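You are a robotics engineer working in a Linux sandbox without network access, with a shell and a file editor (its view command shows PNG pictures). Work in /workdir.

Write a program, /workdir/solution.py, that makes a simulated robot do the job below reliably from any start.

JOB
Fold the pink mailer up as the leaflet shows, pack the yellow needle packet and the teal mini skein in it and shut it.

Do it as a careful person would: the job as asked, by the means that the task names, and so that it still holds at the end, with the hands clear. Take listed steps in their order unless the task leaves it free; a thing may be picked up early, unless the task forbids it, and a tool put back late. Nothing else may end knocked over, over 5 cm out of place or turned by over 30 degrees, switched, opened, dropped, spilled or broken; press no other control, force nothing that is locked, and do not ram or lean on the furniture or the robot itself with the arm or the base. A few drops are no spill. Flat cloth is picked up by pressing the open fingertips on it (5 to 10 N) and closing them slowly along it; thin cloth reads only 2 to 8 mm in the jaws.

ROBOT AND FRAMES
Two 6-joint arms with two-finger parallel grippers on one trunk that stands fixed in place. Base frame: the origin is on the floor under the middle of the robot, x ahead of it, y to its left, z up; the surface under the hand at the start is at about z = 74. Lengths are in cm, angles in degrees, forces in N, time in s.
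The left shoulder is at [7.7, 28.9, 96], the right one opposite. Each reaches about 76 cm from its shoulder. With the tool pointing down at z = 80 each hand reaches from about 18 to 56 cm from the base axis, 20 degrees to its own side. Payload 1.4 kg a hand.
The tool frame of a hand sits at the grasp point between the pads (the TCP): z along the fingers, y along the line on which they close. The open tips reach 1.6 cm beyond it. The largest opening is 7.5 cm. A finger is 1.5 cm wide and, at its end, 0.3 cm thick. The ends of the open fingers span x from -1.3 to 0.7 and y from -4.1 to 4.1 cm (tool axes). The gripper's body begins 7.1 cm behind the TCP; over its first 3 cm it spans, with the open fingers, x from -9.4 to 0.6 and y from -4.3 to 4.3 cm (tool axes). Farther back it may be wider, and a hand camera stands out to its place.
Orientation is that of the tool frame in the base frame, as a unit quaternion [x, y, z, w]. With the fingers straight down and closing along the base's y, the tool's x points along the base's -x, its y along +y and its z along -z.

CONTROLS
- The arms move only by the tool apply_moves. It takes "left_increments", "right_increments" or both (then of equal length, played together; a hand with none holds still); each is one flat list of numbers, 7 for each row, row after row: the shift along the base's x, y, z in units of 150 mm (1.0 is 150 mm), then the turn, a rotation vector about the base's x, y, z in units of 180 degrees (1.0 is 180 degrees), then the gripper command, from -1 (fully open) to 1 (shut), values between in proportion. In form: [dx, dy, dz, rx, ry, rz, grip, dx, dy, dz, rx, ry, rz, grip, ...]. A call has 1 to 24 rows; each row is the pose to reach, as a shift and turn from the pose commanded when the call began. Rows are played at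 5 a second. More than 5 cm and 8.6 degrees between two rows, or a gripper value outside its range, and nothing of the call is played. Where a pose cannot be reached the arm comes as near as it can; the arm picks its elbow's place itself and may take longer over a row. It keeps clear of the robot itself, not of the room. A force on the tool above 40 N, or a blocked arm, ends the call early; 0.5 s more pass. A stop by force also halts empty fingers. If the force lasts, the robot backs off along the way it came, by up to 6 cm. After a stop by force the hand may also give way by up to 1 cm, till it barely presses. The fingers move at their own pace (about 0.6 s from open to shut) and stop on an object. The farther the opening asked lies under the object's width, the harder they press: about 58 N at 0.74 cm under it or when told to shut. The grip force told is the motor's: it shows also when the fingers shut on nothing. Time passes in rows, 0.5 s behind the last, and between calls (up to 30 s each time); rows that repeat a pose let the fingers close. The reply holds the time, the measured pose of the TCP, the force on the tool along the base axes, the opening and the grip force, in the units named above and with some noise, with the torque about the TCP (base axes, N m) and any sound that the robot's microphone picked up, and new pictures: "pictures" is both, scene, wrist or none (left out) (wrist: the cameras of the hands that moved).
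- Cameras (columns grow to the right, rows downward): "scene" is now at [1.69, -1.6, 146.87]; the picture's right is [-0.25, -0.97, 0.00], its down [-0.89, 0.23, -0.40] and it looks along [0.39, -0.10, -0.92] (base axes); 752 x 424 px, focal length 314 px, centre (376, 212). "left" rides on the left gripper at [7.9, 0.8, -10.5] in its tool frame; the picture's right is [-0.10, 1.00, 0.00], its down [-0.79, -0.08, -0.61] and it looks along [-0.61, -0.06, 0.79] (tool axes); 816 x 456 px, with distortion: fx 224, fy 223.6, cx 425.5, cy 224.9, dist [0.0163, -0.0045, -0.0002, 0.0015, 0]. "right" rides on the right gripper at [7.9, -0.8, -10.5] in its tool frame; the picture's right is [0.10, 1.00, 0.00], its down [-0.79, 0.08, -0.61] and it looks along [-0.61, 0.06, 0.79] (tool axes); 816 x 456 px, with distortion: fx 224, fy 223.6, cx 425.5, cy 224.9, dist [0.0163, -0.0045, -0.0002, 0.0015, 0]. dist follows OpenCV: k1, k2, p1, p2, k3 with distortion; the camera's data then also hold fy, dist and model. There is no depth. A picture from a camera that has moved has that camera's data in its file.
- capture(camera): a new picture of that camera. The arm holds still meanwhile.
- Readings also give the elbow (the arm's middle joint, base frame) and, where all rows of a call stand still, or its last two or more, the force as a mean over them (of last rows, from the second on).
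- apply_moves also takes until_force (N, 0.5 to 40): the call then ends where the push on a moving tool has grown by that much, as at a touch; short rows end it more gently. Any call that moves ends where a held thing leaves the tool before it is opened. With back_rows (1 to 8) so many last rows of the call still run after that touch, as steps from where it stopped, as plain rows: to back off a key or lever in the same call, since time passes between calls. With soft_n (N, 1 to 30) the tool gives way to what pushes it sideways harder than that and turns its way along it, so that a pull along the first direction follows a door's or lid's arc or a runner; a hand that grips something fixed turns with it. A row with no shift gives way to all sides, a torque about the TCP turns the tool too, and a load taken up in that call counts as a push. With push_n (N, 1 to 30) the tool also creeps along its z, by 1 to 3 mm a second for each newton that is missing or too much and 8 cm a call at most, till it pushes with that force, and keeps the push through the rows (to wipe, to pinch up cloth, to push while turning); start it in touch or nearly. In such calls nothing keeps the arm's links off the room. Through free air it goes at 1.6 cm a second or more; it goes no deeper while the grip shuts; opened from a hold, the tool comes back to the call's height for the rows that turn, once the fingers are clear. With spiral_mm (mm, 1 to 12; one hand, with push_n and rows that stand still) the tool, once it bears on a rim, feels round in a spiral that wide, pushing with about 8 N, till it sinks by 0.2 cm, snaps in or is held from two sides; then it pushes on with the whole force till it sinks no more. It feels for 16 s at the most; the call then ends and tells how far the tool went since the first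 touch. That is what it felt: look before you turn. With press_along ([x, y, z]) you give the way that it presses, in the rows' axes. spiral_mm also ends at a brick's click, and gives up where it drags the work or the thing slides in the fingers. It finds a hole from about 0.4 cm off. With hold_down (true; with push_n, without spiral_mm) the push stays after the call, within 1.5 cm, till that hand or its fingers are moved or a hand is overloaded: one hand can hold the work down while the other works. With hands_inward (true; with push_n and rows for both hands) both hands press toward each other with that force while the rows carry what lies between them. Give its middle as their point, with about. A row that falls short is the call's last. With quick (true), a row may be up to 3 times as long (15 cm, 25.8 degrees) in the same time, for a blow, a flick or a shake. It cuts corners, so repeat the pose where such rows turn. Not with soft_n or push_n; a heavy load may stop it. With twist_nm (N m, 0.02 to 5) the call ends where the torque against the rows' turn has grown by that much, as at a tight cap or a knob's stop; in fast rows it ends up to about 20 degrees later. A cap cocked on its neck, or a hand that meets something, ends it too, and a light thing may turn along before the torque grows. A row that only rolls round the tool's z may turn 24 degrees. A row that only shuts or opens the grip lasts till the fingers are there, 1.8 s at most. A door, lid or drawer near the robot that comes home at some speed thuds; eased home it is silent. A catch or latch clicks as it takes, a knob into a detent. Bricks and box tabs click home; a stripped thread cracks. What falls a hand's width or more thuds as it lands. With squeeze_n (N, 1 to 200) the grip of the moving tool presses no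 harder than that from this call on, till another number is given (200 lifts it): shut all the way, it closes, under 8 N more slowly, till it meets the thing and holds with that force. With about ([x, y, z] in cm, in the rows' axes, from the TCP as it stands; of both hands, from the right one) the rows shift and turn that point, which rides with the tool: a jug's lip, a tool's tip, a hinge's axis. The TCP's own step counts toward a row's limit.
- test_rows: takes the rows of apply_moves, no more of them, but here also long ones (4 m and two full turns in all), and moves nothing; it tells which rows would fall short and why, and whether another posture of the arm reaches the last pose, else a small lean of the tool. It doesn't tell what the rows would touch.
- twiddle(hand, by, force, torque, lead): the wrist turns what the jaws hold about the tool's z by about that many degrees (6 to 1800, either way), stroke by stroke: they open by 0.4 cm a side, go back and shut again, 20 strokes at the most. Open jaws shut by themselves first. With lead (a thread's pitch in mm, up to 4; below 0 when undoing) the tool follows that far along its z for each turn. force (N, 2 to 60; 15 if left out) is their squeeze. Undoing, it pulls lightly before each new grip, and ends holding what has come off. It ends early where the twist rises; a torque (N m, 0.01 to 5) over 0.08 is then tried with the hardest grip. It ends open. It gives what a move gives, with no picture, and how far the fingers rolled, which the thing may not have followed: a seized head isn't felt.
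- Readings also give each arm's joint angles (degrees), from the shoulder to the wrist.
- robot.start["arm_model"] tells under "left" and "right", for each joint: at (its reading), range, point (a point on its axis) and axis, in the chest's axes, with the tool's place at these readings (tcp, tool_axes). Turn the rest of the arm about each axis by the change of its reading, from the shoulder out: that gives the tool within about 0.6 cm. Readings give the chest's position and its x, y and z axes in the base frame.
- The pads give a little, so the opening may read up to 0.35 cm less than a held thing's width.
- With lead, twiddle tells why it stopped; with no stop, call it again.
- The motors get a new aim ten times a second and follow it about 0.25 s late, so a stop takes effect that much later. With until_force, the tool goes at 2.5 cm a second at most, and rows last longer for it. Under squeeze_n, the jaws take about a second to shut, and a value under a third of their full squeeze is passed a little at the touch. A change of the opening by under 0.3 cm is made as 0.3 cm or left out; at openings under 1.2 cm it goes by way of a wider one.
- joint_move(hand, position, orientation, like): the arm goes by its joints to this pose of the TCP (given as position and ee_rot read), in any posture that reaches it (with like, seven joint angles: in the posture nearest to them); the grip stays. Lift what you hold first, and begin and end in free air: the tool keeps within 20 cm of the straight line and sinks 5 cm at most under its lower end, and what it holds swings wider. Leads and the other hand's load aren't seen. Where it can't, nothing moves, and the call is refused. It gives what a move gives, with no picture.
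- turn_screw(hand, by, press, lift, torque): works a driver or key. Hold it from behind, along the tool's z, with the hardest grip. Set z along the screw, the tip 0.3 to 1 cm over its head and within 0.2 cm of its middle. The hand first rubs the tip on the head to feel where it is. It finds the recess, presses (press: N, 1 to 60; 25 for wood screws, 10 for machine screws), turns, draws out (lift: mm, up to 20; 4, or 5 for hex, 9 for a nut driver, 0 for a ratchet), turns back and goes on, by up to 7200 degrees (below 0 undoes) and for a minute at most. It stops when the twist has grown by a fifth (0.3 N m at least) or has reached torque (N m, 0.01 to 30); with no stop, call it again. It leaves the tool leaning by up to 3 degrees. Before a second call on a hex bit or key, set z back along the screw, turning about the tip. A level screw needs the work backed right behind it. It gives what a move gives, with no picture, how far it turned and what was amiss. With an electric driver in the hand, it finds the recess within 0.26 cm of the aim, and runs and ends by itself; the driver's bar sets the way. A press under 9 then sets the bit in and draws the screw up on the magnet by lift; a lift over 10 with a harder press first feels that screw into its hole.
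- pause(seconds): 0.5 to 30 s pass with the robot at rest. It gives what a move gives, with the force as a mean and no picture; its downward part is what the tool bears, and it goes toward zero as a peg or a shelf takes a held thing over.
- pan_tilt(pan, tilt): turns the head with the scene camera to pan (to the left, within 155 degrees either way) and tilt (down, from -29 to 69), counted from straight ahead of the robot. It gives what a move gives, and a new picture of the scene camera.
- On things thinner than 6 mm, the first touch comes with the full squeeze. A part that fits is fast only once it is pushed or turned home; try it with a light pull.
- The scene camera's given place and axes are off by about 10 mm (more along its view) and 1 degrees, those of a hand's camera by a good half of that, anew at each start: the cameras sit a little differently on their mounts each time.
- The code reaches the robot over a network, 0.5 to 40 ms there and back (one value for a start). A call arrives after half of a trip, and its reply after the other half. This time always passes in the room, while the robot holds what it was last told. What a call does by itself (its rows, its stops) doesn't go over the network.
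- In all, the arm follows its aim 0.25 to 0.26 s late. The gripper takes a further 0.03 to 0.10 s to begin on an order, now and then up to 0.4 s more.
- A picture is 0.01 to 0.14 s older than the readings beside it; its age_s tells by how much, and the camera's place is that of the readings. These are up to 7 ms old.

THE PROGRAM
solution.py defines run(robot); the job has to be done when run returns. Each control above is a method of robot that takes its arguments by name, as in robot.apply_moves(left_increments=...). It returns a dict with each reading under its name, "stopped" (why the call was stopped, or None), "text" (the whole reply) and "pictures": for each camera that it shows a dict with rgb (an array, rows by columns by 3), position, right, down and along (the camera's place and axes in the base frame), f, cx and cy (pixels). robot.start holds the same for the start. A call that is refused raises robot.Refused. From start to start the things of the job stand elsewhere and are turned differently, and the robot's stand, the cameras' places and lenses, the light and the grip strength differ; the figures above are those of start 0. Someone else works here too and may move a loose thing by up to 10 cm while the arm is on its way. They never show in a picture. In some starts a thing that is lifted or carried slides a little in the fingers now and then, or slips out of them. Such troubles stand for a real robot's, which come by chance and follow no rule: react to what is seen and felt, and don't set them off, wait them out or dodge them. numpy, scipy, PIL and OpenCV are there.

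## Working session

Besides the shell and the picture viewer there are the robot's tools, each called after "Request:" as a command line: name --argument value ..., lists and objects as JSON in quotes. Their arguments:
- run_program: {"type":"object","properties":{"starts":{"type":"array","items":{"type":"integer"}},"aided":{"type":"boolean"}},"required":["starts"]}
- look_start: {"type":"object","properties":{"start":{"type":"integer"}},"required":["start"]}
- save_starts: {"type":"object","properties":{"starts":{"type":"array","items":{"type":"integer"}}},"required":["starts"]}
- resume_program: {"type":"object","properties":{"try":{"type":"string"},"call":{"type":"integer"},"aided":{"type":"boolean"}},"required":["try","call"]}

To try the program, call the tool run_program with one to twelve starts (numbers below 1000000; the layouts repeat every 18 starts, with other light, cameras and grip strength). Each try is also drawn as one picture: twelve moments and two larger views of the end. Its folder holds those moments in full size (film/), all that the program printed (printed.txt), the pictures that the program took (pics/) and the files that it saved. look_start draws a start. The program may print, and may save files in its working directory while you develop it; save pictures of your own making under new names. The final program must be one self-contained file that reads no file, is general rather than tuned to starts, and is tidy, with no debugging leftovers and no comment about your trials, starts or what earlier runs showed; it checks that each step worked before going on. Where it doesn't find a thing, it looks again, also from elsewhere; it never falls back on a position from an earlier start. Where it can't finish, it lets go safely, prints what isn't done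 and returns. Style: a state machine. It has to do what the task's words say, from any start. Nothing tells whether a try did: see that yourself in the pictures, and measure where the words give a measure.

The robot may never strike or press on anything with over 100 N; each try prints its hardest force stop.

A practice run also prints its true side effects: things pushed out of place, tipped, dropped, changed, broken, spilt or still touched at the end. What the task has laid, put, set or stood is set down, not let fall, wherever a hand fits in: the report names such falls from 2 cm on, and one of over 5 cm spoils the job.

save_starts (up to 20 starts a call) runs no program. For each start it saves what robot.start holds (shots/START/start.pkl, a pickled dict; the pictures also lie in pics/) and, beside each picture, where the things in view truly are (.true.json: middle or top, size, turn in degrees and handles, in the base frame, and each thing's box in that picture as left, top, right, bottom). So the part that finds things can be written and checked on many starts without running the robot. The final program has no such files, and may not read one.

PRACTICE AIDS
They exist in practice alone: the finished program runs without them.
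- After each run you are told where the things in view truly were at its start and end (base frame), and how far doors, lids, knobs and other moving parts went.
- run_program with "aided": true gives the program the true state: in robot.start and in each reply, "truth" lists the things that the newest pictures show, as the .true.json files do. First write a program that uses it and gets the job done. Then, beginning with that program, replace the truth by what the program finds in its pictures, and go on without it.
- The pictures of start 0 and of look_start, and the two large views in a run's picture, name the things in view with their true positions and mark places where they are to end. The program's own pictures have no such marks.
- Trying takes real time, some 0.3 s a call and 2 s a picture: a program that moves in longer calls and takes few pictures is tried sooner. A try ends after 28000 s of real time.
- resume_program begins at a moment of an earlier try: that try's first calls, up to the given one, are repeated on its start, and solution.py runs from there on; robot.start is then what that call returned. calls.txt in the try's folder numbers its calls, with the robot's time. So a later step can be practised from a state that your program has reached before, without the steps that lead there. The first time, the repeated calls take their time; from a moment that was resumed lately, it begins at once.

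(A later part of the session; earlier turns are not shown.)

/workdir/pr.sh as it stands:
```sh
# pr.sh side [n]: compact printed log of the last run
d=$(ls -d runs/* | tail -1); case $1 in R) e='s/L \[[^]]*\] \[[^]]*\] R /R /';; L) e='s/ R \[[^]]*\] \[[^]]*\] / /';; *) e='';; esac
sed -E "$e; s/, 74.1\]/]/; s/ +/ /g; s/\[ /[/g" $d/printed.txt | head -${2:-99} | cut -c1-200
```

```bash
cd /workdir; cat lib2.py dev.py dev2.py
```

```text
from lib1 import *

# ---------------------------------------------------------------- seeing

CAMERA_AT = {side: np.array([7.9, 0.8 * s, -10.45]) for side, s in SIGN.items()}
FINGER_ENDS = np.array([[0.55, 3.93, 1.6], [0.55, -3.93, 1.6]])


def pick(image, pixels):
    pixels = np.atleast_2d(pixels).astype('f4')
    flat = pixels.reshape(len(pixels), -1, 2)
    values = cv2.remap(image, flat[..., 0], flat[..., 1], cv2.INTER_LINEAR, borderMode=cv2.BORDER_REPLICATE)
    return values.reshape(pixels.shape[:-1] + image.shape[2:])


def read_pose(reading, side):
    return np.array(reading[side + '_position'], float), Rot.from_quat(reading[side + '_ee_rot']).as_matrix()


class View:
    """One picture, with its lens and the readings that go with it."""

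    def __init__(self, camera, picture, reading):
        self.camera, self.rgb = camera, np.asarray(picture['rgb'])
        self.position = np.array(picture['position'], float)
        self.axes = Rot.from_matrix(np.c_[picture['right'], picture['down'], picture['along']]).as_matrix()
        self.focal = np.array([picture['f'], picture.get('fy', picture['f'])], float)
        self.centre = np.array([picture['cx'], picture['cy']], float)
        self.dist = np.array(picture.get('dist', np.zeros(5)), float)
        self.joints = {side: inverse(side, *read_pose(reading, side)) for side in SIGN}
        self.widths = {side: reading[side + '_grip_width'] for side in SIGN}
        if camera in SIGN:
            self.mount = read_pose(reading, camera)[1].T @ self.axes
        self.smooth = cv2.GaussianBlur(self.rgb.astype('f4'), (0, 0), 0.7)
        red, green, blue = cv2.split(self.smooth)
        self.pink = red - 1.05 * blue - np.maximum(green - blue, 0)

    def project(self, points, eye, axes):
        local = (points - eye) @ axes
        depth = np.maximum(local[..., 2], 1e-3)
        x, y = np.clip(local[..., 0] / depth, -2.6, 2.6), np.clip(local[..., 1] / depth, -2.6, 2.6)
        k1, k2, p1, p2, k3 = self.dist
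        r = x * x + y * y
        gain = 1 + r * (k1 + r * (k2 + r * k3))
        bent = [x * gain + 2 * p1 * x * y + p2 * (r + 2 * x * x), y * gain + p1 * (r + 2 * y * y) + 2 * p2 * x * y]
        return np.stack(bent, -1) * self.focal + self.centre

    def sees(self, points, eye, axes, border=4):
        local, pixels = (points - eye) @ axes, self.project(points, eye, axes)
        size = np.array(self.rgb.shape[1::-1])
        ahead = (local[..., 2] > 2) & (np.linalg.norm(local[..., :2], axis=-1) < 2.4 * local[..., 2])
        return ahead & np.all((pixels > border) & (pixels < size - 1 - border), -1)


def match_outline(view, eye, axes, angles, reach):
    """Pairs the mailer's outline with the nearest edges of pink: rim indices, pixels, normals, number sought."""
    points, middle, outward, face = rim_points(eye, angles)
    free = np.isinf(cast(eye, middle + .45 * outward, *fold(angles))).all(0)
    i = np.flatnonzero(free & view.sees(points, eye, axes))
    if not len(i):
        return i, np.zeros((0, 2)), np.zeros((0, 2)), 0
    pixels = view.project(points[i], eye, axes)
    along = view.project(points[i] + .05 * np.cross(face[i], outward[i]), eye, axes) - pixels
    normal = unit(np.c_[along[:, 1], -along[:, 0]])
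    normal *= np.sign(np.sum(normal * (view.project(points[i] + .05 * outward[i], eye, axes) - pixels), 1))[:, None]
    steps = np.arange(-reach - 3, reach + 3.1, .5)
    line = pixels[:, None] + steps[None, :, None] * normal[:, None]
    pink, colour = pick(view.pink, line), pick(view.smooth, line)[:, :-12]
    drop, inside, outside, steps = pink[:, 4:-8] - pink[:, 8:-4], pink[:, :-12], pink[:, 12:], steps[6:-6]
    edge = (inside > .18 * colour[..., 0]) & (outside < .5 * inside) & (inside > 12)
    score = np.where(edge, drop / np.maximum(inside, 10), 0) * np.exp(-.5 * (steps / reach) ** 2)
    row, k = np.arange(len(i)), np.clip(score.argmax(1), 1, len(steps) - 2)
    for _ in range(3):
        k = np.clip(k + (drop[row, k + 1] > drop[row, k]) - 1 * (drop[row, k - 1] > drop[row, k]), 1, len(steps) - 2)
    a, b, c = drop[row, k - 1], drop[row, k], drop[row, k + 1]
    offset = steps[k] + .5 * np.clip((a - c) / (2 * np.minimum(a - 2 * b + c, -1e-3)), -1, 1)
    found = pixels + offset[:, None] * normal
    beyond = 4 + .5 * view.focal[0] / ((points[i] - eye) @ axes)[:, 2]
    lit = pick(view.smooth, found + beyond[:, None] * normal)[:, 2] > .85 * colour[row, k, 2]
    keep = (score.max(1) > .25) & lit
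    return i[keep], found[keep], normal[keep], len(i)


def find_finger_ends(views):
    """Pixels of the two open fingers' ends: they stay dark while the background changes between views."""
    view = views[0]
    bright = np.sort([v.rgb.mean(2) for v in views], 0)[round(.8 * (len(views) - 1))].astype('f4')
    ends = []
    for guess in view.project(FINGER_ENDS, CAMERA_AT[view.camera], view.mount):
        x, y = guess.astype(int) - 30
        patch = cv2.resize(bright[y:y + 80, x:x + 60], None, fx=4, fy=4, interpolation=cv2.INTER_CUBIC)
        level = cv2.threshold(np.clip(patch, 0, 255).astype('u1'), 0, 1, cv2.THRESH_OTSU)[0]
        for _ in range(2):
            labels = cv2.connectedComponents((patch < level).astype('u1'))[1]
            rows, columns = np.nonzero(labels == np.bincount(labels[-1][labels[-1] > 0], minlength=2).argmax())
            top = rows.min()
            middle = columns[rows < top + 10].mean()
            above = patch[max(top - 24, 0):max(top - 12, 1), max(int(middle) - 10, 0):int(middle) + 10]
            level = (np.median(patch[rows, columns][rows < top + 60]) + np.median(above)) / 2
        ends.append([x + (middle + .5) / 4 - .5, y + top / 4 - .5])
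    return np.array(ends)


class Belief:
    """Kalman estimate of the arms' joint offsets, the cameras' mounts, and the mailer's pose and fold angles."""

    OFFSETS = {'left': slice(0, 6), 'right': slice(6, 12)}
    MOUNT = {'left': slice(12, 18), 'right': slice(18, 24), 'scene': slice(24, 30)}
    SHIFT = {'left': slice(30, 33), 'right': slice(33, 36)}
    POSE, ANGLES = slice(36, 42), slice(42, 42 + len(PANELS))
    BACKLASH = np.array([.1, .12, .1, .15, .2, .3])

    def __init__(self):
        self.x = np.zeros(self.ANGLES.stop)
        self.x[self.POSE] = [40, 0, TABLE, 0, 0, -90]
        spread = ([1.2, 1, 1, 3, 3, 3] * 2 + [.5] * 12 + [1, 1, 1.5, 1, 1, 1]
                  + [.5] * 6 + [20, 20, .05, .05, .05, 90] + [.02] * len(PANELS))
        link = np.eye(len(self.x))
        for side, s in SIGN.items():
            p, _, points, axes = chain(side, inverse(side, np.array([35, 10 * s, 85.]), DOWN))
            link[self.SHIFT[side], self.OFFSETS[side]] = -np.radians(np.cross(axes, p - points)).T
        self.cov = link @ np.diag(np.square(spread)) @ link.T

    def reset(self, k, value, spread):
        self.x[k], self.cov[k, :], self.cov[:, k] = value, 0, 0
        self.cov[k, k] = spread ** 2

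    def expect(self, panel, angle, spread):
        self.reset(self.ANGLES.start + PANEL[panel], angle, spread)

    def place(self, x, y, yaw, spread, spread_yaw):
        for k, value, s in ((0, x, spread), (1, y, spread), (5, yaw, spread_yaw)):
            self.reset(self.POSE.start + k, value, s)

    def loosen(self, spread, spread_yaw):
        for k, s in ((0, spread), (1, spread), (5, spread_yaw)):
            self.cov[self.POSE.start + k, self.POSE.start + k] += s ** 2

    def angle(self, panel):
        return self.x[self.ANGLES][PANEL[panel]]

    def spread(self, panel):
        return np.sqrt(np.diag(self.cov)[self.ANGLES][PANEL[panel]])

    def frame(self, x=None):
        pose = (self.x if x is None else x)[self.POSE]
        return pose[:3].copy(), spin([pose[3], pose[4], 0]) @ turn(2, pose[5])

    def camera(self, view, x=None, lash=np.zeros(6)):
        """The camera's true place and axes in the base frame."""
        x = self.x if x is None else x
        mount = x[self.MOUNT[view.camera]]
        if view.camera == 'scene':
            return view.position + view.axes @ (mount[:3] + .1 * lash[:3]), view.axes @ spin(mount[3:] + .1 * lash[3:])
        p, R = forward(view.camera, view.joints[view.camera] + x[self.OFFSETS[view.camera]] + lash)
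        p = p + x[self.SHIFT[view.camera]]
        return p + R @ (CAMERA_AT[view.camera] + mount[:3]), R @ spin(mount[3:]) @ view.mount

    def eye(self, view, x=None, lash=np.zeros(6)):
        """The camera's place and axes in the mailer frame."""
        (origin, frame), (p, R) = self.frame(x), self.camera(view, x, lash)
        return frame.T @ (p - origin), frame.T @ R

    def learn_finger_ends(self, views):
        view, seen = views[0], find_finger_ends(views).ravel()
        k = self.MOUNT[view.camera]

        def predict(mount):
            return view.project(FINGER_ENDS, CAMERA_AT[view.camera] + mount[:3], spin(mount[3:]) @ view.mount).ravel()

        x = self.x.copy()
        for _ in range(3):
            slope = np.zeros((4, len(x)))
            slope[:, k] = np.array([(predict(x[k] + 1e-3 * e) - predict(x[k])) / 1e-3 for e in np.eye(6)]).T
            gain = self.cov @ slope.T @ np.linalg.inv(slope @ self.cov @ slope.T + .6 ** 2 * np.eye(4))
            x = self.x + gain @ (seen - predict(x[k]) + slope @ (x - self.x))
        self.x, self.cov = x, self.cov - gain @ slope @ self.cov

    def linearise(self, view, x, lash, i, found, normal):
        """Distances of the matched edges from the predicted outline, and their slopes over state and backlash."""
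        eye, axes = self.eye(view, x, lash)
        angles = x[self.ANGLES]
        points = rim_points(eye, angles, i)[0]

        def miss(points, eye, axes):
            return np.sum((view.project(points, eye, axes) - found) * normal, 1)

        error, full = miss(points, eye, axes), np.r_[x, lash]
        slope = np.zeros((len(i), len(full)))
        used = np.r_[self.MOUNT[view.camera], self.POSE, len(x):len(full)]
        if view.camera in SIGN:
            used = np.r_[used, self.OFFSETS[view.camera], self.SHIFT[view.camera]]
        for k, step in zip(used, 1e-3 * np.eye(len(full))[used]):
            moved = full + step
            slope[:, k] = (miss(points, *self.eye(view, moved[:-6], moved[-6:])) - error) / 1e-3
        for k in np.flatnonzero(np.diag(self.cov)[self.ANGLES] > .01):
            bent = rim_points(eye, angles + 1e-2 * np.eye(len(angles))[k], i)[0]
            slope[:, self.ANGLES.start + k] = np.clip((miss(bent, eye, axes) - error) / 1e-2, -20, 20)
        return error, slope

    def fit(self, views, reaches, start=None):
        """Fits the outline in the views: state, covariance, and the number of edge points that agree."""
        n = len(self.x)
        prior = np.diag(np.r_[np.zeros(n), np.tile(self.BACKLASH ** -2, len(views))])
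        prior[:n, :n] = np.linalg.inv(self.cov)
        mean = np.r_[self.x, np.zeros(6 * len(views))]
        state = mean.copy()
        if start is not None:
            state[:n] = start
        for reach in reaches:
            slots = [np.r_[:n, n + 6 * j:n + 6 * j + 6] for j in range(len(views))]
            matches = [match_outline(view, *self.eye(view, state[:n], state[slot[n:]]), state[self.ANGLES], reach)
                       for view, slot in zip(views, slots)]
            scale = max(.6, reach / 4)
            for _ in range(2):
                info, pull, agree = prior.copy(), prior @ (state - mean), 0
                for view, slot, match in zip(views, slots, matches):
                    if len(match[0]):
                        error, slope = self.linearise(view, state[:n], state[slot[n:]], *match[:3])
                        weight = (1 + (error / scale) ** 2) ** -2 / (2 * scale) ** 2
                        info[np.ix_(slot, slot)] += slope.T @ (slope * weight[:, None])
                        pull[slot] += slope.T @ (weight * error)
                        agree += int(np.sum(abs(error) < 1.2))
                state = state - np.linalg.solve(info, pull)
        return state[:n], np.linalg.inv(info)[:n, :n], agree

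    def update(self, views, reaches=(8, 5, 3, 3)):
        self.x, self.cov, agree = self.fit(views, reaches)
        return agree

from lib2 import *
import pickle, time, sys
np.set_printoptions(precision=2,suppress=True,linewidth=200)
def draw(B,view,z=1,x=None):
    x=B.x if x is None else x
    eye,axes=B.eye(view,x); ang=x[B.ANGLES]
    im=cv2.resize(view.rgb,None,fx=z,fy=z,interpolation=cv2.INTER_CUBIC); X,X0,n,N=rim_points(eye,ang)
    v=(cast(eye,X0-.1*n,*fold(ang)).min(0)>.985)&view.sees(X,eye,axes)
    for q in view.project(X[v],eye,axes): cv2.circle(im,tuple(((q+.5)*z-.5).round().astype(int).tolist()),1 if z>1 else 0,(0,255,0),-1)
    for q in match_outline(view,eye,axes,ang,3)[1]: cv2.circle(im,tuple(((q+.5)*z-.5).round().astype(int).tolist()),1,(0,0,255),-1)
    return np.ascontiguousarray(im[...,::-1])
from dev import *
from lib3 import *
def short(n): return n.replace(' wall','').replace('lid wing','wing').replace('tuck ','')
class DevRig(Rig):
    def __init__(s,robot):
        super().__init__(robot); s.n=0; s.truth={}; s.note(robot.start); s.logq=[]; s.film=[]
    def note(s,r):
        for t in r.get('truth') or []: s.truth[t['name'].replace('pink mailer ','')]=t
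    def call(s,control,**a):
        r=super().call(control,**a); s.n+=1; s.note(r)
        if r.get('stopped'): print('   STOP',s.n,r['stopped'][:150])
        for l in r['text'].split('\n'):
            if l and 'allow a turn' not in l and not l.startswith(('left_','right_','time_s','chest','head pan','stopped in')) and control!='capture': print('   SAYS',s.n,l[:200])
        if control=='apply_moves':
            for h in SIGN:
                if h+'_increments' in a: s.logq.append((s.n,h,inverse(h,*s.arms[h].sent),s.joints_read(h),s.arms[h].joints,s.arms[h].lead.copy(),np.array(r[h+'_force']),np.array(r[h+'_wrist_torque']),s.arms[h].aim.force))
        return r
    def angles(s):
        ab=lambda n:''.join(w[0] for w in short(n).split()).upper() if ' ' in short(n) else short(n)
        return ' '.join(f"{ab(n)}={t['now']:.0f}" for n,t in sorted(s.truth.items()) if 'now' in t and abs(t['now'])>0.6)
    def at(s,h,u,v,z,R,w=None,tip=TIP,f=(0,0,0)):
        o,F=s.belief.frame(); return Pose(o+F@[u,v,z]-F@R@tip,F@R,w,F@np.array(f,float))
    def tip(s,h,tip=TIP):
        o,F=s.belief.frame(); P=s.pose(h); return F.T@(P.p+P.R@tip-o)
    def snap(s,tag):
        m=s.truth['pink mailer']; a=np.zeros(len(PANELS))
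        for n,t in s.truth.items():
            if 'now' in t: a[PANEL[short(n)]]=t['now']
        s.film.append((f'{s.n} {tag}',np.array(m['centre'])-[0,0,.1],turn(2,m['yaw']),a,{h:(s.pose(h).p,s.pose(h).R,s.reading[h+'_grip_width']) for h in SIGN}))
        pickle.dump(s.film,open('film.pkl','wb'))
    def lg(s,tag,tl=TIP,tr=TIP,ang=None):
        F=s.belief.frame()[1]; m=s.truth.get('pink mailer',{}); s.snap(tag)
        print(s.n,tag,'L',s.tip('left',tl).round(1),(F.T@s.reading['left_force']).round().astype(int),'R',s.tip('right',tr).round(1),(F.T@s.reading['right_force']).round().astype(int),m.get('centre'),m.get('yaw'),m.get('tilt',''),s.angles())
    def look(s,*cams,loose=(.3,1),reaches=(20,12,8,5,3,3)):
        if type(s.robot).__name__=='Fake': return
        V=[s.view(c) for c in cams]; B=s.belief; m=s.truth['pink mailer']; o=B.x[B.POSE]
        if np.hypot(*(o[:2]-m['centre'][:2]))>.6 or abs(wrap(o[5]-m['yaw']))>2: B.place(*m['centre'][:2],m['yaw'],.5,1)
        B.loosen(*loose)
        for n,t in s.truth.items():
            if 'now' in t: B.expect(short(n),t['now'],1)
        n=B.update(V,reaches); print('   look',n,B.x[B.POSE][[0,1,5]],m['centre'][:2],m['yaw']); return V
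    def jm(s,h,P):
        q=s.joints_for(h,P); p,R=forward(h,q); a=s.arms[h]; w=a.aim.width
        a.sent=(p,R); s.call('joint_move',hand=h,position=p.tolist(),orientation=Rot.from_matrix(R).as_quat().tolist()); a.joints=q; a.lead=np.zeros(6); a.trim=np.zeros(6); a.aim=Pose(P.p,P.R,w)
    def save(s):
        r=s.robot; s.robot=None; rd=s.reading; s.reading=None
        pickle.dump(dict(x=s.belief.x,cov=s.belief.cov,n=s.n,truth=s.truth,logq=s.logq,arms={h:(a.sent,a.joints,a.lead,a.trim,(a.aim.p,a.aim.R,a.aim.width,a.aim.force)) for h,a in s.arms.items()}),open(f'ck{s.n}.pkl','wb')); s.robot=r; s.reading=rd; print('saved',s.n)
    def load(s,path):
        d=pickle.load(open(path,'rb')); s.belief.x,s.belief.cov,s.n=d['x'],d['cov'],d['n']; s.truth={**d['truth'],**s.truth}
        for h,t in d['arms'].items():
            a=s.arms[h]; a.sent,a.joints,a.lead,a.trim=t[:4]; a.aim=Pose(*t[4])
def lean(yaw=0,tu=0,tv=0):
    "in the mailer frame: yaw about own axis (0: camera toward the front), then tips lean toward +u, +v"
    return turn(0,tv)@turn(1,-tu)@turn(2,90+yaw)@DOWN
def devcal(g):
    m=g.truth['pink mailer']; B=g.belief; B.place(*m['centre'][:2],m['yaw'],.5,1)
    for h,s in SIGN.items():
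        p=[30.,35.*s,100.]; g.call('joint_move',hand=h,position=p,orientation=[0,1,0,0]); a=g.arms[h]; a.sent=(np.array(p),DOWN); a.joints=inverse(h,*a.sent); a.aim=Pose(p,DOWN,7.5)
    V={h:[] for h in SIGN}
    for h,s in SIGN.items():
        for u,v,z,yaw,tu,tv in ((-10,-3,12,-20,0,0),(-9,1,7,-80,15,0),(-6,3,6,-40,35,10),(-6,0,8,10,30,0),(-9,0,6,0,-10,20)):
            g.move(**{h:g.at(h,s*u,v,z,lean(s*yaw,s*tu,tv),7.5)}); V[h].append(g.view(h))
        g.move(**{h:g.at(h,-20*s,-5,16,lean(-20*s,10*s,10))})
    for h in SIGN: B.learn_finger_ends(V[h])
    import copy; B0=copy.deepcopy(B); order=[V[h][k] for k in range(5) for h in SIGN]
    print([B.update([v],(30,20,12,8,5,3,3)) for v in order]); B.x,B.cov,n=B0.fit(order,(8,5,3,3),B.x); print(n,B.x[:12],B.x[B.POSE])
```

Request:
resume_program --try "043_start6" --call 231 --aided true

```text
start 6: the program ran to its end; ended at 517 s after 48 calls; force stops 0; side effects: none; picture: runs/044_start6/film.png
truly, at the start (base frame, cm): pink mailer middle [42.3, -0.2, 74.1], turned -72.0 degrees; yellow needle packet middle [32.3, -41.0, 74.8], turned -42.0 degrees; pink mailer inside top [42.7, -0.1, 74.3], turned -72.0 degrees; teal mini skein middle [47.6, 26.1, 75.7], turned -33.0 degrees; pink mailer left front ear middle [30.3, 8.1, 74.1], turned to -0.0 degrees (shut 90.0, open 0.0); pink mailer right front ear middle [37.4, -14.0, 74.1], turned to -0.0 degrees (shut 90.0, open 0.0); pink mailer left outer wall middle [38.5, 11.7, 74.1], turned to -0.0 degrees (shut 90.0, open 0.0); pink mailer left wall top middle [37.4, 15.0, 74.1], turned to 0.0 degrees (shut 90.0, open 0.0); pink mailer left inner wall middle [36.4, 18.3, 74.1], turned to 0.0 degrees (shut 90.0, open 0.0); pink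 mailer front wall middle [33.8, -3.0, 74.1], turned to 0.0 degrees (shut 90.0, open 0.0); pink mailer right outer wall middle [46.2, -12.1, 74.1], turned to -0.0 degrees (shut 90.0, open 0.0); pink mailer right wall top middle [47.3, -15.4, 74.1], turned to 0.0 degrees (shut 90.0, open 0.0); pink mailer right inner wall middle [48.3, -18.7, 74.1], turned to 0.0 degrees (shut 90.0, open 0.0); pink mailer left back ear middle [47.3, 13.6, 74.1], turned to 0.0 degrees (shut 90.0, open 0.0); pink mailer back wall middle [51.0, 2.6, 74.1], turned to -0.0 degrees (shut 90.0, open 0.0); pink mailer right back ear middle [54.4, -8.5, 74.1], turned to 0.0 degrees (shut 90.0, open 0.0)
truly, at the end (base frame, cm): pink mailer middle [46.5, -0.4, 74.1], turned -85.0 degrees; yellow needle packet middle [32.3, -41.0, 74.8], turned -42.0 degrees; pink mailer inside top [46.9, -0.3, 74.3], turned -85.0 degrees; teal mini skein middle [42.0, 38.0, 75.7], turned 2.0 degrees; pink mailer left wall top middle [45.7, 8.6, 80.4], turned to 90.9 degrees (shut 90.0, open 0.0); pink mailer right wall top middle [47.4, -9.3, 80.5], turned to 86.1 degrees (shut 90.0, open 0.0); pink mailer left lid wing middle [51.8, 10.7, 86.3], turned to 0.0 degrees (shut 90.0, open 0.0); pink mailer right lid wing middle [53.3, -10.2, 86.3], turned to 13.2 degrees (shut 90.0, open 0.0); pink mailer left outer wall middle [45.6, 9.0, 77.3], turned to 89.6 degrees (shut 90.0, open 0.0); pink mailer right outer wall middle [47.4, -9.7, 77.3], turned to 89.6 degrees (shut 90.0, open 0.0); pink mailer left inner wall middle [45.7, 8.2, 77.3], turned to 88.4 degrees (shut 90.0, open 0.0); pink mailer right inner wall middle [47.4, -9.0, 77.4], turned to 93.3 degrees (shut 90.0, open 0.0); pink mailer right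 back ear middle [50.7, -9.0, 77.2], turned to 89.5 degrees (shut 90.0, open 0.0); pink mailer front wall middle [40.6, -0.9, 77.3], turned to 89.1 degrees (shut 90.0, open 0.0); pink mailer lid middle [52.8, 0.2, 86.2], turned to -1.5 degrees (shut 90.0, open 0.0); pink mailer tuck flap middle [53.2, 0.3, 94.7], turned to 0.1 degrees (shut 90.0, open 0.0)
truly, parts that move: pink mailer left front ear turns from 90 (shut) to 0 (open) degrees: -0 at the start, -0 to 90 on the way, 89.5 at the end; pink mailer right front ear turns from 90 (shut) to 0 (open) degrees: -0 at the start, -0 to 89.9 on the way, 89.5 at the end; pink mailer left outer wall turns from 90 (shut) to 0 (open) degrees: -0 at the start, -0.7 to 90.4 on the way, 89.6 at the end; pink mailer left wall top turns from 90 (shut) to 0 (open) degrees: 0 at the start, -1.7 to 91 on the way, 90.9 at the end; pink mailer left inner wall turns from 90 (shut) to 0 (open) degrees: 0 at the start, -0.1 to 106.2 on the way, 88.4 at the end; pink mailer front wall turns from 90 (shut) to 0 (open) degrees: 0 at the start, 0 to 89.1 on the way, 89.1 at the end; pink mailer right outer wall turns from 90 (shut) to 0 (open) degrees: -0 at the start, -0 to 90.3 on the way, 89.6 at the end; pink mailer right wall top turns from 90 (shut) to 0 (open) degrees: 0 at the start, 0 to 86.5 on the way, 86.1 at the end
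 3] R [ 2.9 -0.4  0.3] [ 2 -1 17] [45.8, -0.3, 74.1] -85.0 0 back=88 front=88 LBE=90 LFE=90 LI=37 LO=90 LT=14 lid=-4 RBE=90 RFE=90 RI=93 RW=13 RO=90 RT=86
264 r90/40/38 L [-11.8  -0.7   3.5] [-1 -2  4] R [ 2.9 -0.4  0.3] [ 2 -2 17] [45.8, -0.3, 74.1] -85.0 0 back=88 front=88 LBE=90 LFE=90 LI=49 LO=90 LT=26 lid=-4 RBE=90 RFE=90 RI=93 RW=13 RO=90 RT=86
265 r90/58/44 L [-11.3  -0.6   3.6] [ 1 -3  3] R [ 2.9 -0.4  0.3] [ 2 -1 18] [45.8, -0.3, 74.1] -85.0 0 back=88 front=88 LBE=90 LFE=90 LI=55 LO=90 LT=46 lid=-4 RBE=90 RFE=90 RI=93 RW=13 RO=90 RT=86
266 r90/70/56 L [-10.8  -0.2   3.8] [-1 -1  3] R [ 2.9 -0.4  0.3] [ 1 -1 17] [45.8, -0.3, 74.1] -85.0 0 back=88 front=88 LBE=89 LFE=89 LI=56 LO=87 LT=71 lid=-4 RBE=90 RFE=90 RI=93 RW=13 RO=90 RT=86
267 r90/75/76 L [-10.1   0.6   3.1] [ 1 -2  1] R [ 2.9 -0.4  0.3] [ 3 -2 16] [45.8, -0.3, 74.1] -85.0 0 back=88 front=88 LBE=89 LFE=89 LI=70 LO=88 LT=82 lid=-4 RBE=90 RFE=90 RI=93 RW=13 RO=90 RT=86
saved 267
268 tilted L [-8.4  2.5  1.7] [ 1 -2  1] R [ 2.9 -0.4  0.3] [ 3 -2 17] [45.8, -0.2, 74.1] -85.0 0 back=88 front=88 LBE=89 LFE=89 LI=74 LO=89 LT=90 lid=-4 RBE=90 RFE=90 RI=93 RW=13 RO=90 RT=86
   STOP 269 stopped in row 3 (left hand): the held thing left the tool; the commanded pose is now the measured one
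269 pressed L [-8.6  3.   1.8] [-2 -5  8] R [ 2.8 -0.2  0.5] [ 3 -1  8] [46.0, -0.2, 74.1] -86.0 0 back=88 front=88 LBE=90 LFE=90 LI=98 LO=90 LT=73 lid=-4 RBE=90 RFE=90 RI=93 RW=13 RO=90 RT=86
270 shut L [-9.2  2.8  1. ] [ 0 -6 31] R [ 2.8 -0.1  0.5] [ 2 -2  5] [46.0, -0.3, 74.2] -86.0 0 back=87 front=88 LBE=90 LFE=90 LI=106 LO=90 LT=74 lid=-4 RBE=90 RFE=90 RI=93 RW=13 RO=90 RT=86
   SAYS 271 heard: click, click
271 1.4 L [-9.   2.9  0.9] [-2 -9 29] R [ 2.8 -0.2  0.5] [0 1 2] [46.0, -0.2, 74.1] -87.0 0 back=88 front=89 LBE=90 LFE=90 LI=89 LO=90 LT=90 lid=-4 RBE=90 RFE=90 RI=93 RW=13 RO=90 RT=86
272 3 L [-8.4  3.2  1.2] [ 1 -8 29] R [ 2.7 -0.2  0.6] [ 1 -1  3] [46.1, -0.1, 74.2] -88.0 0 back=88 front=89 LBE=90 LFE=90 LI=88 LO=90 LT=91 lid=-4 RBE=90 RFE=90 RI=93 RW=13 RO=90 RT=86
274 up L [-19.2  -4.3  13.9] [ 0 -1 -1] R [ 2.7 -0.2  0.6] [ 0 -1  3] [46.1, -0.1, 74.1] -87.0 0 back=88 front=89 LBE=90 LFE=90 LI=88 LO=90 LT=91 lid=-5 RBE=90 RFE=90 RI=93 RW=13 RO=90 RT=86
   look 344 [ 46.62  -0.44 -85.06] [46.5, -0.4] -85.0
279 end L [-19.8  -5.6  13.9] [ 1 -1  0] R [18.5 -8.  13.7] [ 0  0 -2] [46.5, -0.4, 74.1] -85.0 0 back=89 front=89 LBE=90 LFE=90 LI=88 LO=90 LT=91 lid=-2 RBE=90 RFE=90 RI=93 RW=13 RO=90 RT=86
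saved 279
```

View /workdir/runs/044_start6/film.png

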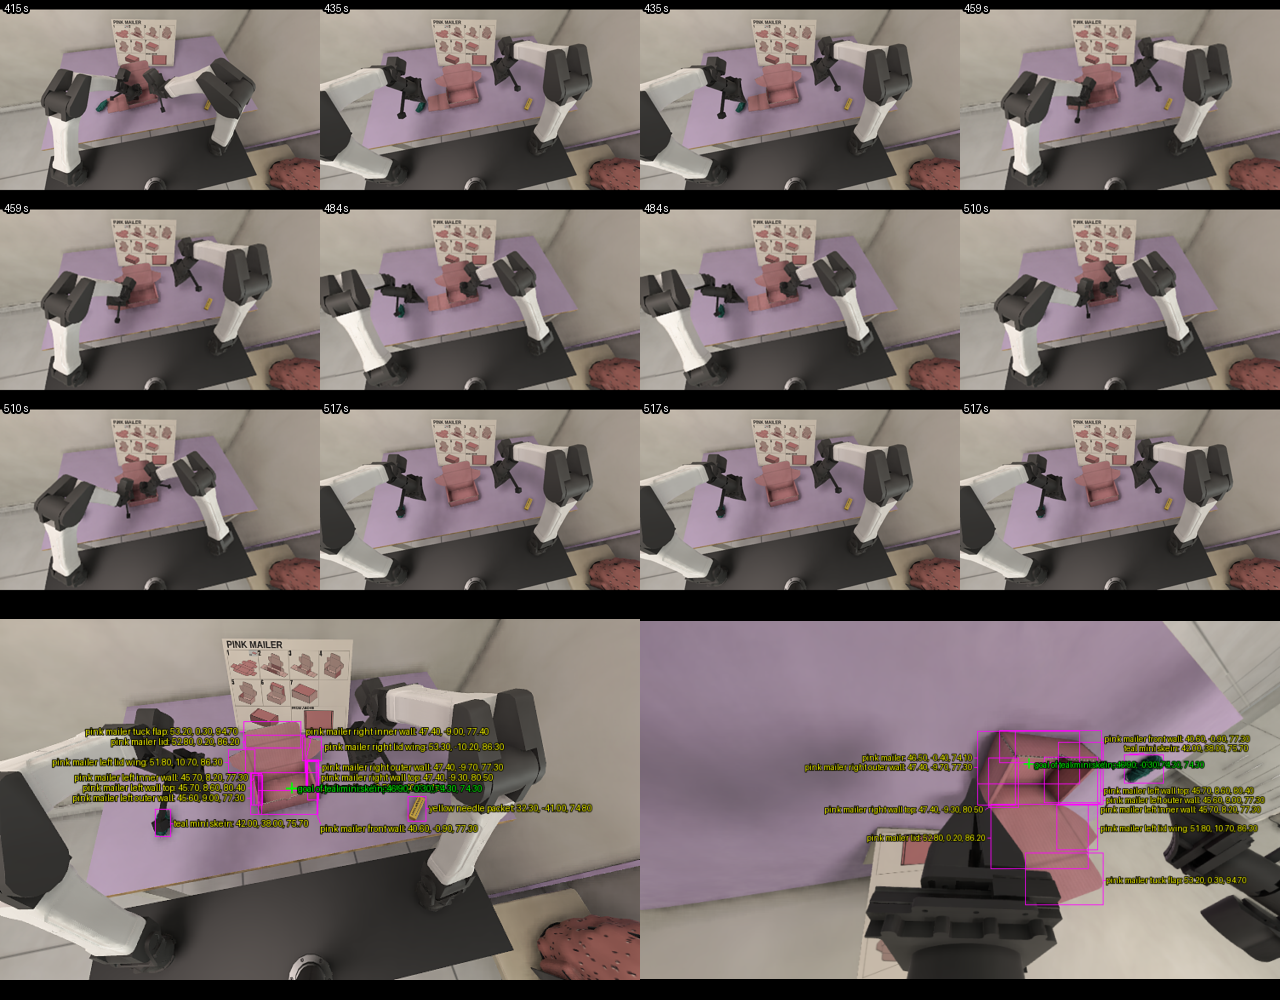

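```bash
cd /workdir; sh pr.sh L 24; cat geo.py show.py opt.py dry.py
```

```text
231 start L [-19.5 -6.2 14. ] [0 0 0] [45.2, -0.3] -88.0 0 back=88 front=88 LBE=83 LFE=84 LI=1 LO=-1 LT=1 lid=-1 RBE=89 RFE=90 RI=93 RW=13 RO=90 RT=86
 grip 3.47 12.4
 look 363 [45.21 -0.22 -87.56] [45.2, -0.3] -88.0
244 over L [-19.8 -3.1 2.5] [0 0 0] [45.2, -0.3] -88.0 0 back=88 front=88 LBE=83 LFE=84 LI=1 LT=1 lid=-1 RBE=90 RFE=90 RI=93 RW=13 RO=90 RT=86
246 pinched L [-19.9 -3. -0.4] [-3 -3 26] [45.2, 0.0, 74.2] -88.0 0 back=88 front=88 LBE=83 LFE=84 LI=1 lid=-1 RBE=90 RFE=90 RI=93 RW=13 RO=90 RT=86
248 th36 w5.95 L [-19. -2.5 1.9] [-1 1 22] [45.2, 0.0, 74.2] -88.0 0 back=88 front=88 LBE=83 LFE=84 LI=35 lid=-1 RBE=90 RFE=90 RI=93 RW=13 RO=90 RT=86
250 open L [-18.6 -1.6 6.1] [0 0 0] [45.3, -0.2, 74.2] -88.0 0 back=88 front=88 LBE=83 LFE=85 LI=14 LT=-1 lid=-1 RBE=90 RFE=90 RI=93 RW=13 RO=90 RT=86
 look 220 [44.94 -0.19 -88.3 ] [45.3, -0.2] -88.0
saved 254
 table at 0.09 [-0.5, 0.5, 1.3]
259 a40 L [-16.5 -0.9 9. ] [-1 1 0] [45.8, -0.3] -85.0 0 back=88 front=88 LBE=83 LFE=85 LI=30 LO=34 LT=9 lid=-4 RBE=90 RFE=90 RI=93 RW=13 RO=90 RT=86
260 r55/8/20 L [-16.3 -1. 7.8] [-2 2 -1] [45.8, -0.3] -85.0 0 back=88 front=88 LBE=85 LFE=85 LI=30 LO=50 LT=9 lid=-4 RBE=90 RFE=90 RI=93 RW=13 RO=90 RT=86
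261 r70/8/20 L [-16.5 -0.9 5.5] [-1 1 0] [45.8, -0.3] -85.0 0 back=88 front=88 LBE=87 LFE=87 LI=30 LO=65 LT=9 lid=-4 RBE=90 RFE=90 RI=93 RW=13 RO=90 RT=86
262 r90/10/22 L [-12.8 -1.1 4.9] [-1 0 1] [45.8, -0.3] -85.0 0 back=88 front=88 LBE=89 LFE=89 LI=28 LO=88 LT=8 lid=-4 RBE=90 RFE=90 RI=93 RW=13 RO=90 RT=86
263 r90/22/32 L [-12. -1. 4.2] [-1 -1 3] [45.8, -0.3] -85.0 0 back=88 front=88 LBE=90 LFE=90 LI=37 LO=90 LT=14 lid=-4 RBE=90 RFE=90 RI=93 RW=13 RO=90 RT=86
264 r90/40/38 L [-11.8 -0.7 3.5] [-1 -2 4] [45.8, -0.3] -85.0 0 back=88 front=88 LBE=90 LFE=90 LI=49 LO=90 LT=26 lid=-4 RBE=90 RFE=90 RI=93 RW=13 RO=90 RT=86
265 r90/58/44 L [-11.3 -0.6 3.6] [1 -3 3] [45.8, -0.3] -85.0 0 back=88 front=88 LBE=90 LFE=90 LI=55 LO=90 LT=46 lid=-4 RBE=90 RFE=90 RI=93 RW=13 RO=90 RT=86
266 r90/70/56 L [-10.8 -0.2 3.8] [-1 -1 3] [45.8, -0.3] -85.0 0 back=88 front=88 LBE=89 LFE=89 LI=56 LO=87 LT=71 lid=-4 RBE=90 RFE=90 RI=93 RW=13 RO=90 RT=86
267 r90/75/76 L [-10.1 0.6 3.1] [1 -2 1] [45.8, -0.3] -85.0 0 back=88 front=88 LBE=89 LFE=89 LI=70 LO=88 LT=82 lid=-4 RBE=90 RFE=90 RI=93 RW=13 RO=90 RT=86
saved 267
268 tilted L [-8.4 2.5 1.7] [1 -2 1] [45.8, -0.2] -85.0 0 back=88 front=88 LBE=89 LFE=89 LI=74 LO=89 LT=90 lid=-4 RBE=90 RFE=90 RI=93 RW=13 RO=90 RT=86
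 STOP 269 stopped in row 3 (left hand): the held thing left the tool; the commanded pose is now the measured one
269 pressed L [-8.6 3. 1.8] [-2 -5 8] [46.0, -0.2] -86.0 0 back=88 front=88 LBE=90 LFE=90 LI=98 LO=90 LT=73 lid=-4 RBE=90 RFE=90 RI=93 RW=13 RO=90 RT=86
270 shut L [-9.2 2.8 1. ] [0 -6 31] [46.0, -0.3, 74.2] -86.0 0 back=87 front=88 LBE=90 LFE=90 LI=106 LO=90 LT=74 lid=-4 RBE=90 RFE=90 RI=93 RW=13 RO=90 RT=86
# offline geometry: hand hulls, clearance, z-buffer renderer (dev only)
from dev import *
from lib3 import Pose, TIP
from scipy.spatial import ConvexHull
import itertools, functools
def box(x,y,z): return np.array(list(itertools.product(x,y,z)),float)
def tube(a,b,r,n=10):
    a,b=np.array(a,float),np.array(b,float); d=unit(b-a); e=unit(np.cross(d,[.3,.5,.81])); f=np.cross(d,e)
    return np.array([c+r*(np.cos(t)*e+np.sin(t)*f) for t in np.arange(n)*2*np.pi/n for c in (a,b)])
def hand_parts(side,w):
    parts={}
    for s,n in ((1,'f+'),(-1,'f-')):
        f=np.array([[.6,0,1.6],[-.3,0,1.6],[.6,.3,1.6],[-.3,.3,1.6],[.6,0,-6.3],[.6,2.1,-6.3],[-9.4,0,-6.3],[-9.4,2.1,-6.3],[-9.4,0,-5.5],[-9.4,1.9,-5.5]])
        f[:,1]=s*(f[:,1]+w/2); parts[n]=f
    parts['body']=box((-9.4,.6),(-4.3,4.3),(-9.5,-6.3)); parts['motor']=tube((-4.4,0,-9.5),(-4.4,0,-20),2.9)
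    y=.8*SIGN[side]; parts['cam']=box((7.6,10.4),(y-1.4,y+1.4),(-13.3,-10.4)); parts['rod']=box((-2,8),(-.6,.6),(-12.6,-11.4))
    return parts
def arm_parts(side,p,R,w,arm=True):
    parts={n:p+P@R.T for n,P in hand_parts(side,w).items()}
    q=inverse(side,p,R)
    if q is not None and arm:
        _,_,J,A=chain(side,q)
        parts['link']=tube(J[3],J[4],3.3); parts['swaym']=tube(J[4]-4*A[4],J[4]+4*A[4],3); parts['pitchm']=tube(J[3]-4*A[3],J[3]+4*A[3],3.2); parts['fore']=tube(J[2],J[3],3.3)
    return parts
def panel_grid(step=.3):
    out=[]
    for i,m in enumerate(PANEL_MASKS):
        k=int(step*10); r,c=np.nonzero(m[::k,::k]); P=np.c_[c*step-25,r*step-15,0*r]
        o=np.array(list(PANELS.values())[i][3],float); E=[a+(b-a)*t for a,b in zip(o,np.roll(o,-1,0)) for t in np.arange(0,1,.15/np.linalg.norm(b-a))]
        out.append(np.r_[P,np.c_[E,np.zeros(len(E))]])
    return out
GRID=panel_grid()
AB={n:(''.join(w[0] for w in n.split()).upper() if ' ' in n else n) for n in PANELS}
def angs(**k):
    a=np.zeros(len(PANELS))
    for n,i in PANEL.items(): a[i]=k.get(AB[n],0)
    return a
def sdist(P,X):
    eq=ConvexHull(P).equations; return (X@eq[:,:3].T+eq[:,3]).max(1)
def surf(P,step=.8):
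    out=[]
    for t in P[ConvexHull(P).simplices]:
        n=int(max(np.linalg.norm(t-np.roll(t,1,0),axis=1))/step)+1
        W=np.array([(i,j,n-i-j) for i in range(n+1) for j in range(n+1-i)])/n; out.append(W@t)
    return np.concatenate(out)
class State:
    "o,F: mailer frame; ang: fold angles; hands: side -> (p,R,w) true, base frame"
    def __init__(s,o,F,ang,hands,tag=''): s.o,s.F,s.ang,s.hands,s.tag=np.array(o,float),F,ang,hands,tag
    def parts(s): return {h:{n:(P-s.o)@s.F for n,P in arm_parts(h,*v).items()} for h,v in s.hands.items()}
    def clear(s,lim=.6):
        T,S=fold(s.ang); X=[g@t.T+d for g,t,d in zip(GRID,T,S)]; out=[]; parts=s.parts()
        for h,pp in parts.items():
            for n,P in pp.items():
                lo,hi=P.min(0)-lim-.2,P.max(0)+lim+.2
                for name,x in zip(PANELS,X):
                    x=x[np.all((x>lo)&(x<hi),1)]
                    if len(x):
                        d=sdist(P,x).min()-CARD/2
                        if d<lim: out.append(f'{h[0]}.{n}/{AB[name]}:{d:.1f}')
                if P[:,2].min()<(lim if n[0]!='f' or n=='fore' else .1): out.append(f'{h[0]}.{n}/table:{P[:,2].min():.1f}')
                W=P@s.F.T+s.o; d=np.maximum(surf(W)[:,0]-16,surf(W)[:,2]-84).min() if W[:,0].min()<20 else 9
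                if d<3: out.append(f'{h[0]}.{n}/platform:{d:.1f}')
            q=inverse(h,*s.hands[h][:2])
            if q is None or joint_margin(q)<10 or q[2]<38: out.append(f'{h[0]}.q:{None if q is None else q.round().astype(int).tolist()}')
        if len(parts)==2:
            best=(9,)
            for n,P in parts['left'].items():
                x=None
                for m,Q in parts['right'].items():
                    if np.all(P.min(0)<Q.max(0)+4) and np.all(Q.min(0)<P.max(0)+4):
                        x=surf(P) if x is None else x; best=min(best,(sdist(Q,x).min(),n,m))
            if best[0]<3.5: out.append(f'l.{best[1]}/r.{best[2]}:{best[0]:.1f}')
        return ' '.join(out)
    def tris(s):
        T,S=fold(s.ang); out=[]
        for i,(name,(_,_,_,o)) in enumerate(PANELS.items()):
            o=np.array(o,float); P=np.r_[np.c_[o,np.full(len(o),-CARD/2)],np.c_[o,np.full(len(o),CARD/2)]]@T[i].T+S[i]
            col=(110,200,255) if 'ear' in name else (255,170,190) if 'inner' in name else (150,230,200) if 'wing' in name or name=='flap' else (170,160,255)
            out+=[(t,col) for t in P[ConvexHull(P).simplices]]
        for h,pp in s.parts().items():
            for n,P in pp.items():
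                if n=='fore': continue
                col=np.array((200,130,90) if h=='left' else (90,150,90))*(1.25 if n=='f+' else 1)
                out+=[(t,col) for t in P[ConvexHull(P).simplices]]
        return out
    def render(s,view,c=(0,0,6),span=44,W=400,H=300):
        az,el={'front':(0,0),'top':(0,90),'right':(90,0),'left':(-90,0),'back':(180,0)}.get(view,view)
        A=turn(2,az)@turn(0,-el); r,f,u=A.T; k=W/span; im=np.full((H,W,3),255,'u1'); Z=np.full((H,W),1e9); L=unit(-f+.6*u+.35*r)
        pr=lambda P:np.c_[W/2+k*(P-c)@r,H/2-k*(P-c)@u,(P-c)@f]
        for g in range(-30,31,5):
            for seg in ([[g,-30,0],[g,30,0]],[[-30,g,0],[30,g,0]]): q=pr(np.array(seg,float)).round().astype(int); cv2.line(im,q[0,:2].tolist(),q[1,:2].tolist(),(215,215,215))
        for t,col in s.tris():
            q=pr(t); x0,y0=np.maximum(q[:,:2].min(0).astype(int),0); x1,y1=np.minimum(q[:,:2].max(0).astype(int)+2,[W,H])
            M=np.c_[q[:,:2],np.ones(3)]
            if x1<=x0 or y1<=y0 or abs(np.linalg.det(M))<1e-3: continue
            yy,xx=np.mgrid[y0:y1,x0:x1]; b=np.stack([xx,yy,0*xx+1],-1)@np.linalg.inv(M); z=b@q[:,2]; m=(b.min(-1)>-1e-6)&(z<Z[y0:y1,x0:x1])
            n=unit(np.cross(t[1]-t[0],t[2]-t[0])); Z[y0:y1,x0:x1][m]=z[m]; im[y0:y1,x0:x1][m]=np.clip(np.array(col)*(.5+.5*abs(n@L)),0,255)
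        Zc=np.minimum(Z,500); im[abs(cv2.Laplacian(Zc,cv2.CV_64F))>.8]//=2
        cv2.putText(im,f'{s.tag} {view}',(3,12),0,.42,(0,0,200),1); return im
def sheet(states,views,out='v/a.png',cols=None,**k):
    ims=[s.render(v,**k) for s in states for v in views]; cols=cols or (len(views) if len(views)>2 else 4)
    while len(ims)%cols: ims.append(ims[0]*0+255)
    cv2.imwrite(out,np.vstack([np.hstack(ims[i:i+cols]) for i in range(0,len(ims),cols)]))
def lean(yaw=0,tu=0,tv=0): return turn(0,tv)@turn(1,-tu)@turn(2,90+yaw)@DOWN
def mk(ang,x=37,tag='',yaw=-90,**hands):
    "hands: side=(u,v,z,R,w[,tip])"
    o,F=np.array([x,0,74.]),turn(2,yaw); H={}
    for h,(u,v,z,R,w,*t) in hands.items(): H[h]=(o+F@[u,v,z]-F@R@(t[0] if t else TIP),F@R,w)
    return State(o,F,ang,H,tag)
from lib3 import attitude, fingertip
def mo(ang,x=40,tag='',yaw=-90,**hands):
    "like Rig.on: side=(point,R,w[,tip]), left mirrored"
    o,F=np.array([x,0,74.]),turn(2,yaw); H={}
    for h,(pt,R,w,*t) in hands.items():
        M=F*[-SIGN[h],1,1]; H[h]=(o+M@(np.array(pt,float)-R@(t[0] if t else TIP)),M@R*[1,-SIGN[h],1],w)
    return State(o,F,angs(**ang),H,tag)
def quiet(c): return ' '.join(w for w in c.split(' ') if not (w[2:3]=='f' and w[3] in '+-' and any(k in w for k in ('/base','/table'))))
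# show.py run idx,idx views [span cu cv cz]: renders logged moments
from geo import *
import glob
f=pickle.load(open(glob.glob(f'runs/{sys.argv[1]}*/film.pkl')[0] if sys.argv[1]!='dry' else 'film.pkl','rb')); S=[State(o,F,a,H,t) for t,o,F,a,H in f]
if len(sys.argv)<3:
    for i,s in enumerate(S): print(i,s.tag,s.clear())
else:
    S=[S[int(i)] for i in sys.argv[2].split(',')]; k=dict(span=float(sys.argv[4]),c=np.array(sys.argv[5:8],float)) if len(sys.argv)>4 else {}
    for s in S: print(s.tag,s.clear())
    sheet(S,[tuple(map(float,v.split(':'))) if ':' in v else v for v in sys.argv[3].split(',')],**k)
# offline: which attitude keeps a hand clear?
from geo import *
@functools.lru_cache(None)
def eqs(side,w): return {n:ConvexHull(P).equations for n,P in hand_parts(side,w).items()}
COARSE=[g[::2] for g in GRID]
def cloud(ang):
    T,S=fold(angs(**ang)); X=[g@t.T+d for g,t,d in zip(COARSE,T,S)]
    return np.concatenate(X),np.concatenate([np.full(len(x),i) for i,x in enumerate(X)])
def score(X,idx,side,pt,R,w,tip=TIP,x=44,near=1.6,other=None,say=False):
    M=np.diag([-SIGN[side],1,1.]); pt=np.array(pt,float); p=M@(pt-R@tip); Rm=M@R*[1,-SIGN[side],1]; F=turn(2,-90); o=np.array([x,0,74.])
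    q=inverse(side,o+F@p,F@Rm); res={'q':-9 if q is None else min(joint_margin(q)/8,(q[2]-28)/8)}
    if res['q']<0 and not say: return res['q']
    keep=np.linalg.norm(X-M@pt,axis=1)>near; L=(X[keep]-p)@Rm; I=idx[keep]; m=(abs(L[:,1])<8)&(L[:,2]<4)&(L[:,2]>-24)&(abs(L[:,0])<13); L,I=L[m],I[m]; names=list(AB.values())
    O=None if other is None else (other-p)@Rm
    for n,E in eqs(side,w).items():
        if len(L):
            d=(L@E[:,:3].T+E[:,3]).max(1)-CARD/2
            if n[0]=='f': d=d*np.clip(3/np.linalg.norm(L-tip,axis=1),.4,3)*2.5
            k=d.argmin(); res[n+'/'+names[I[k]]]=d[k]
        if O is not None: res[n+'/other']=(O@E[:,:3].T+E[:,3]).max(1).min()-1
    for n,P in arm_parts(side,o+F@p,F@Rm,w).items():
        z=P[:,2]-74
        res[n+'/table']=(z[4:] if n in('f+','f-') else z).min()
        res[n+'/plat']=np.maximum(P[:,0]-16,P[:,2]-84).min()-1
        if n in('link','swaym','pitchm','fore'):
            Q=(P-o)@F; c=Q.mean(0); mm=np.linalg.norm(X-c,axis=1)<(16 if n=='fore' else 9)
            if mm.any(): res[n+'/card']=sdist(Q,X[mm]).min()
    if say: return ' '.join(f'{k}:{v:.1f}' for k,v in sorted(res.items(),key=lambda t:t[1])[:3])
    return min(res.values())
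def hand_cloud(side,pt,R,w,x=44,tip=TIP):
    st=mo({},x,**{side:(pt,R,w,tip)}); return np.concatenate([surf(P,1.5) for n,P in st.parts()[side].items() if n!='fore'])
def best(ang,pt,w=0,tip=TIP,side='right',yaws=range(-105,151,15),inw=range(-30,61,15),ahd=range(-30,61,15),top=5,**k):
    X,idx=cloud(ang); r=sorted(((score(X,idx,side,pt,attitude(*a),w,tip,**k),a) for a in itertools.product(yaws,inw,ahd)),reverse=True)
    for s,a in r[:top]: print('  ',a,score(X,idx,side,pt,attitude(*a),w,tip,say=True,**k))
def check(ang,pt,a,w=0,tip=TIP,side='right',**k):
    X,idx=cloud(ang); return score(X,idx,side,pt,attitude(*a) if len(np.shape(a))==1 else a,w,tip,say=True,**k)
# dry.py : runs solution.py against ideal kinematics, prints worst joint margins per call
import sys,pickle,numpy as np
import solution as S
from scipy.spatial.transform import Rotation as Rot
class Fake:
    class Refused(Exception): pass
    def __init__(s):
        s.start=pickle.load(open('shots/6/start.pkl','rb')); s.r=dict(s.start); s.r['stopped']=None; s.r['text']=''; s.r['truth']=[]; s.rig=None; s.start['truth']=[]
    def reply(s):
        r=dict(s.r)
        for h,a in s.rig.arms.items():
            r[h+'_position'],r[h+'_ee_rot']=a.sent[0],Rot.from_matrix(a.sent[1]).as_quat(); r[h+'_force']=[0,0,0]; r[h+'_grip_width']=a.aim.width
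        return r
    def __getattr__(s,name): return lambda **k: s.reply()
f=Fake(); init=S.DevRig.__init__
def ini(s,robot): init(s,robot); f.rig=s
S.DevRig.__init__=ini; S.DevRig.save=lambda s:None
cmd=S.Rig.command; worst={}
def command(s,side,pose):
    q=s.joints_for(side,pose); m=S.joint_margin(q)
    if q is None or m<8 or q[2]<35: worst[side]=(pose.p,q)
    if q is None: print('UNREACHABLE',side,pose.p); return s.arms[side].sent
    return cmd(s,side,pose)
S.Rig.command=command
def lg(s,tag,*a,ang=None,**k):
    if worst: print(tag,worst); worst.clear()
    import geo; o,F=s.belief.frame(); s.dryang.update(ang or {})
    st=geo.State(o,F,geo.angs(**s.dryang),{h:(a.aim.p,a.aim.R,a.aim.width) for h,a in s.arms.items()},tag); print(len(s.film),tag,st.clear())
    s.film.append((tag,o,F,st.ang,st.hands)); pickle.dump(s.film,open('film.pkl','wb'))
S.DevRig.lg=lg; S.DevRig.dryang={}
S.View=lambda *a:type("V",(),{})()
S.Rig.view=lambda s,c:S.View()
S.run(f); print('dry done',worst)
```

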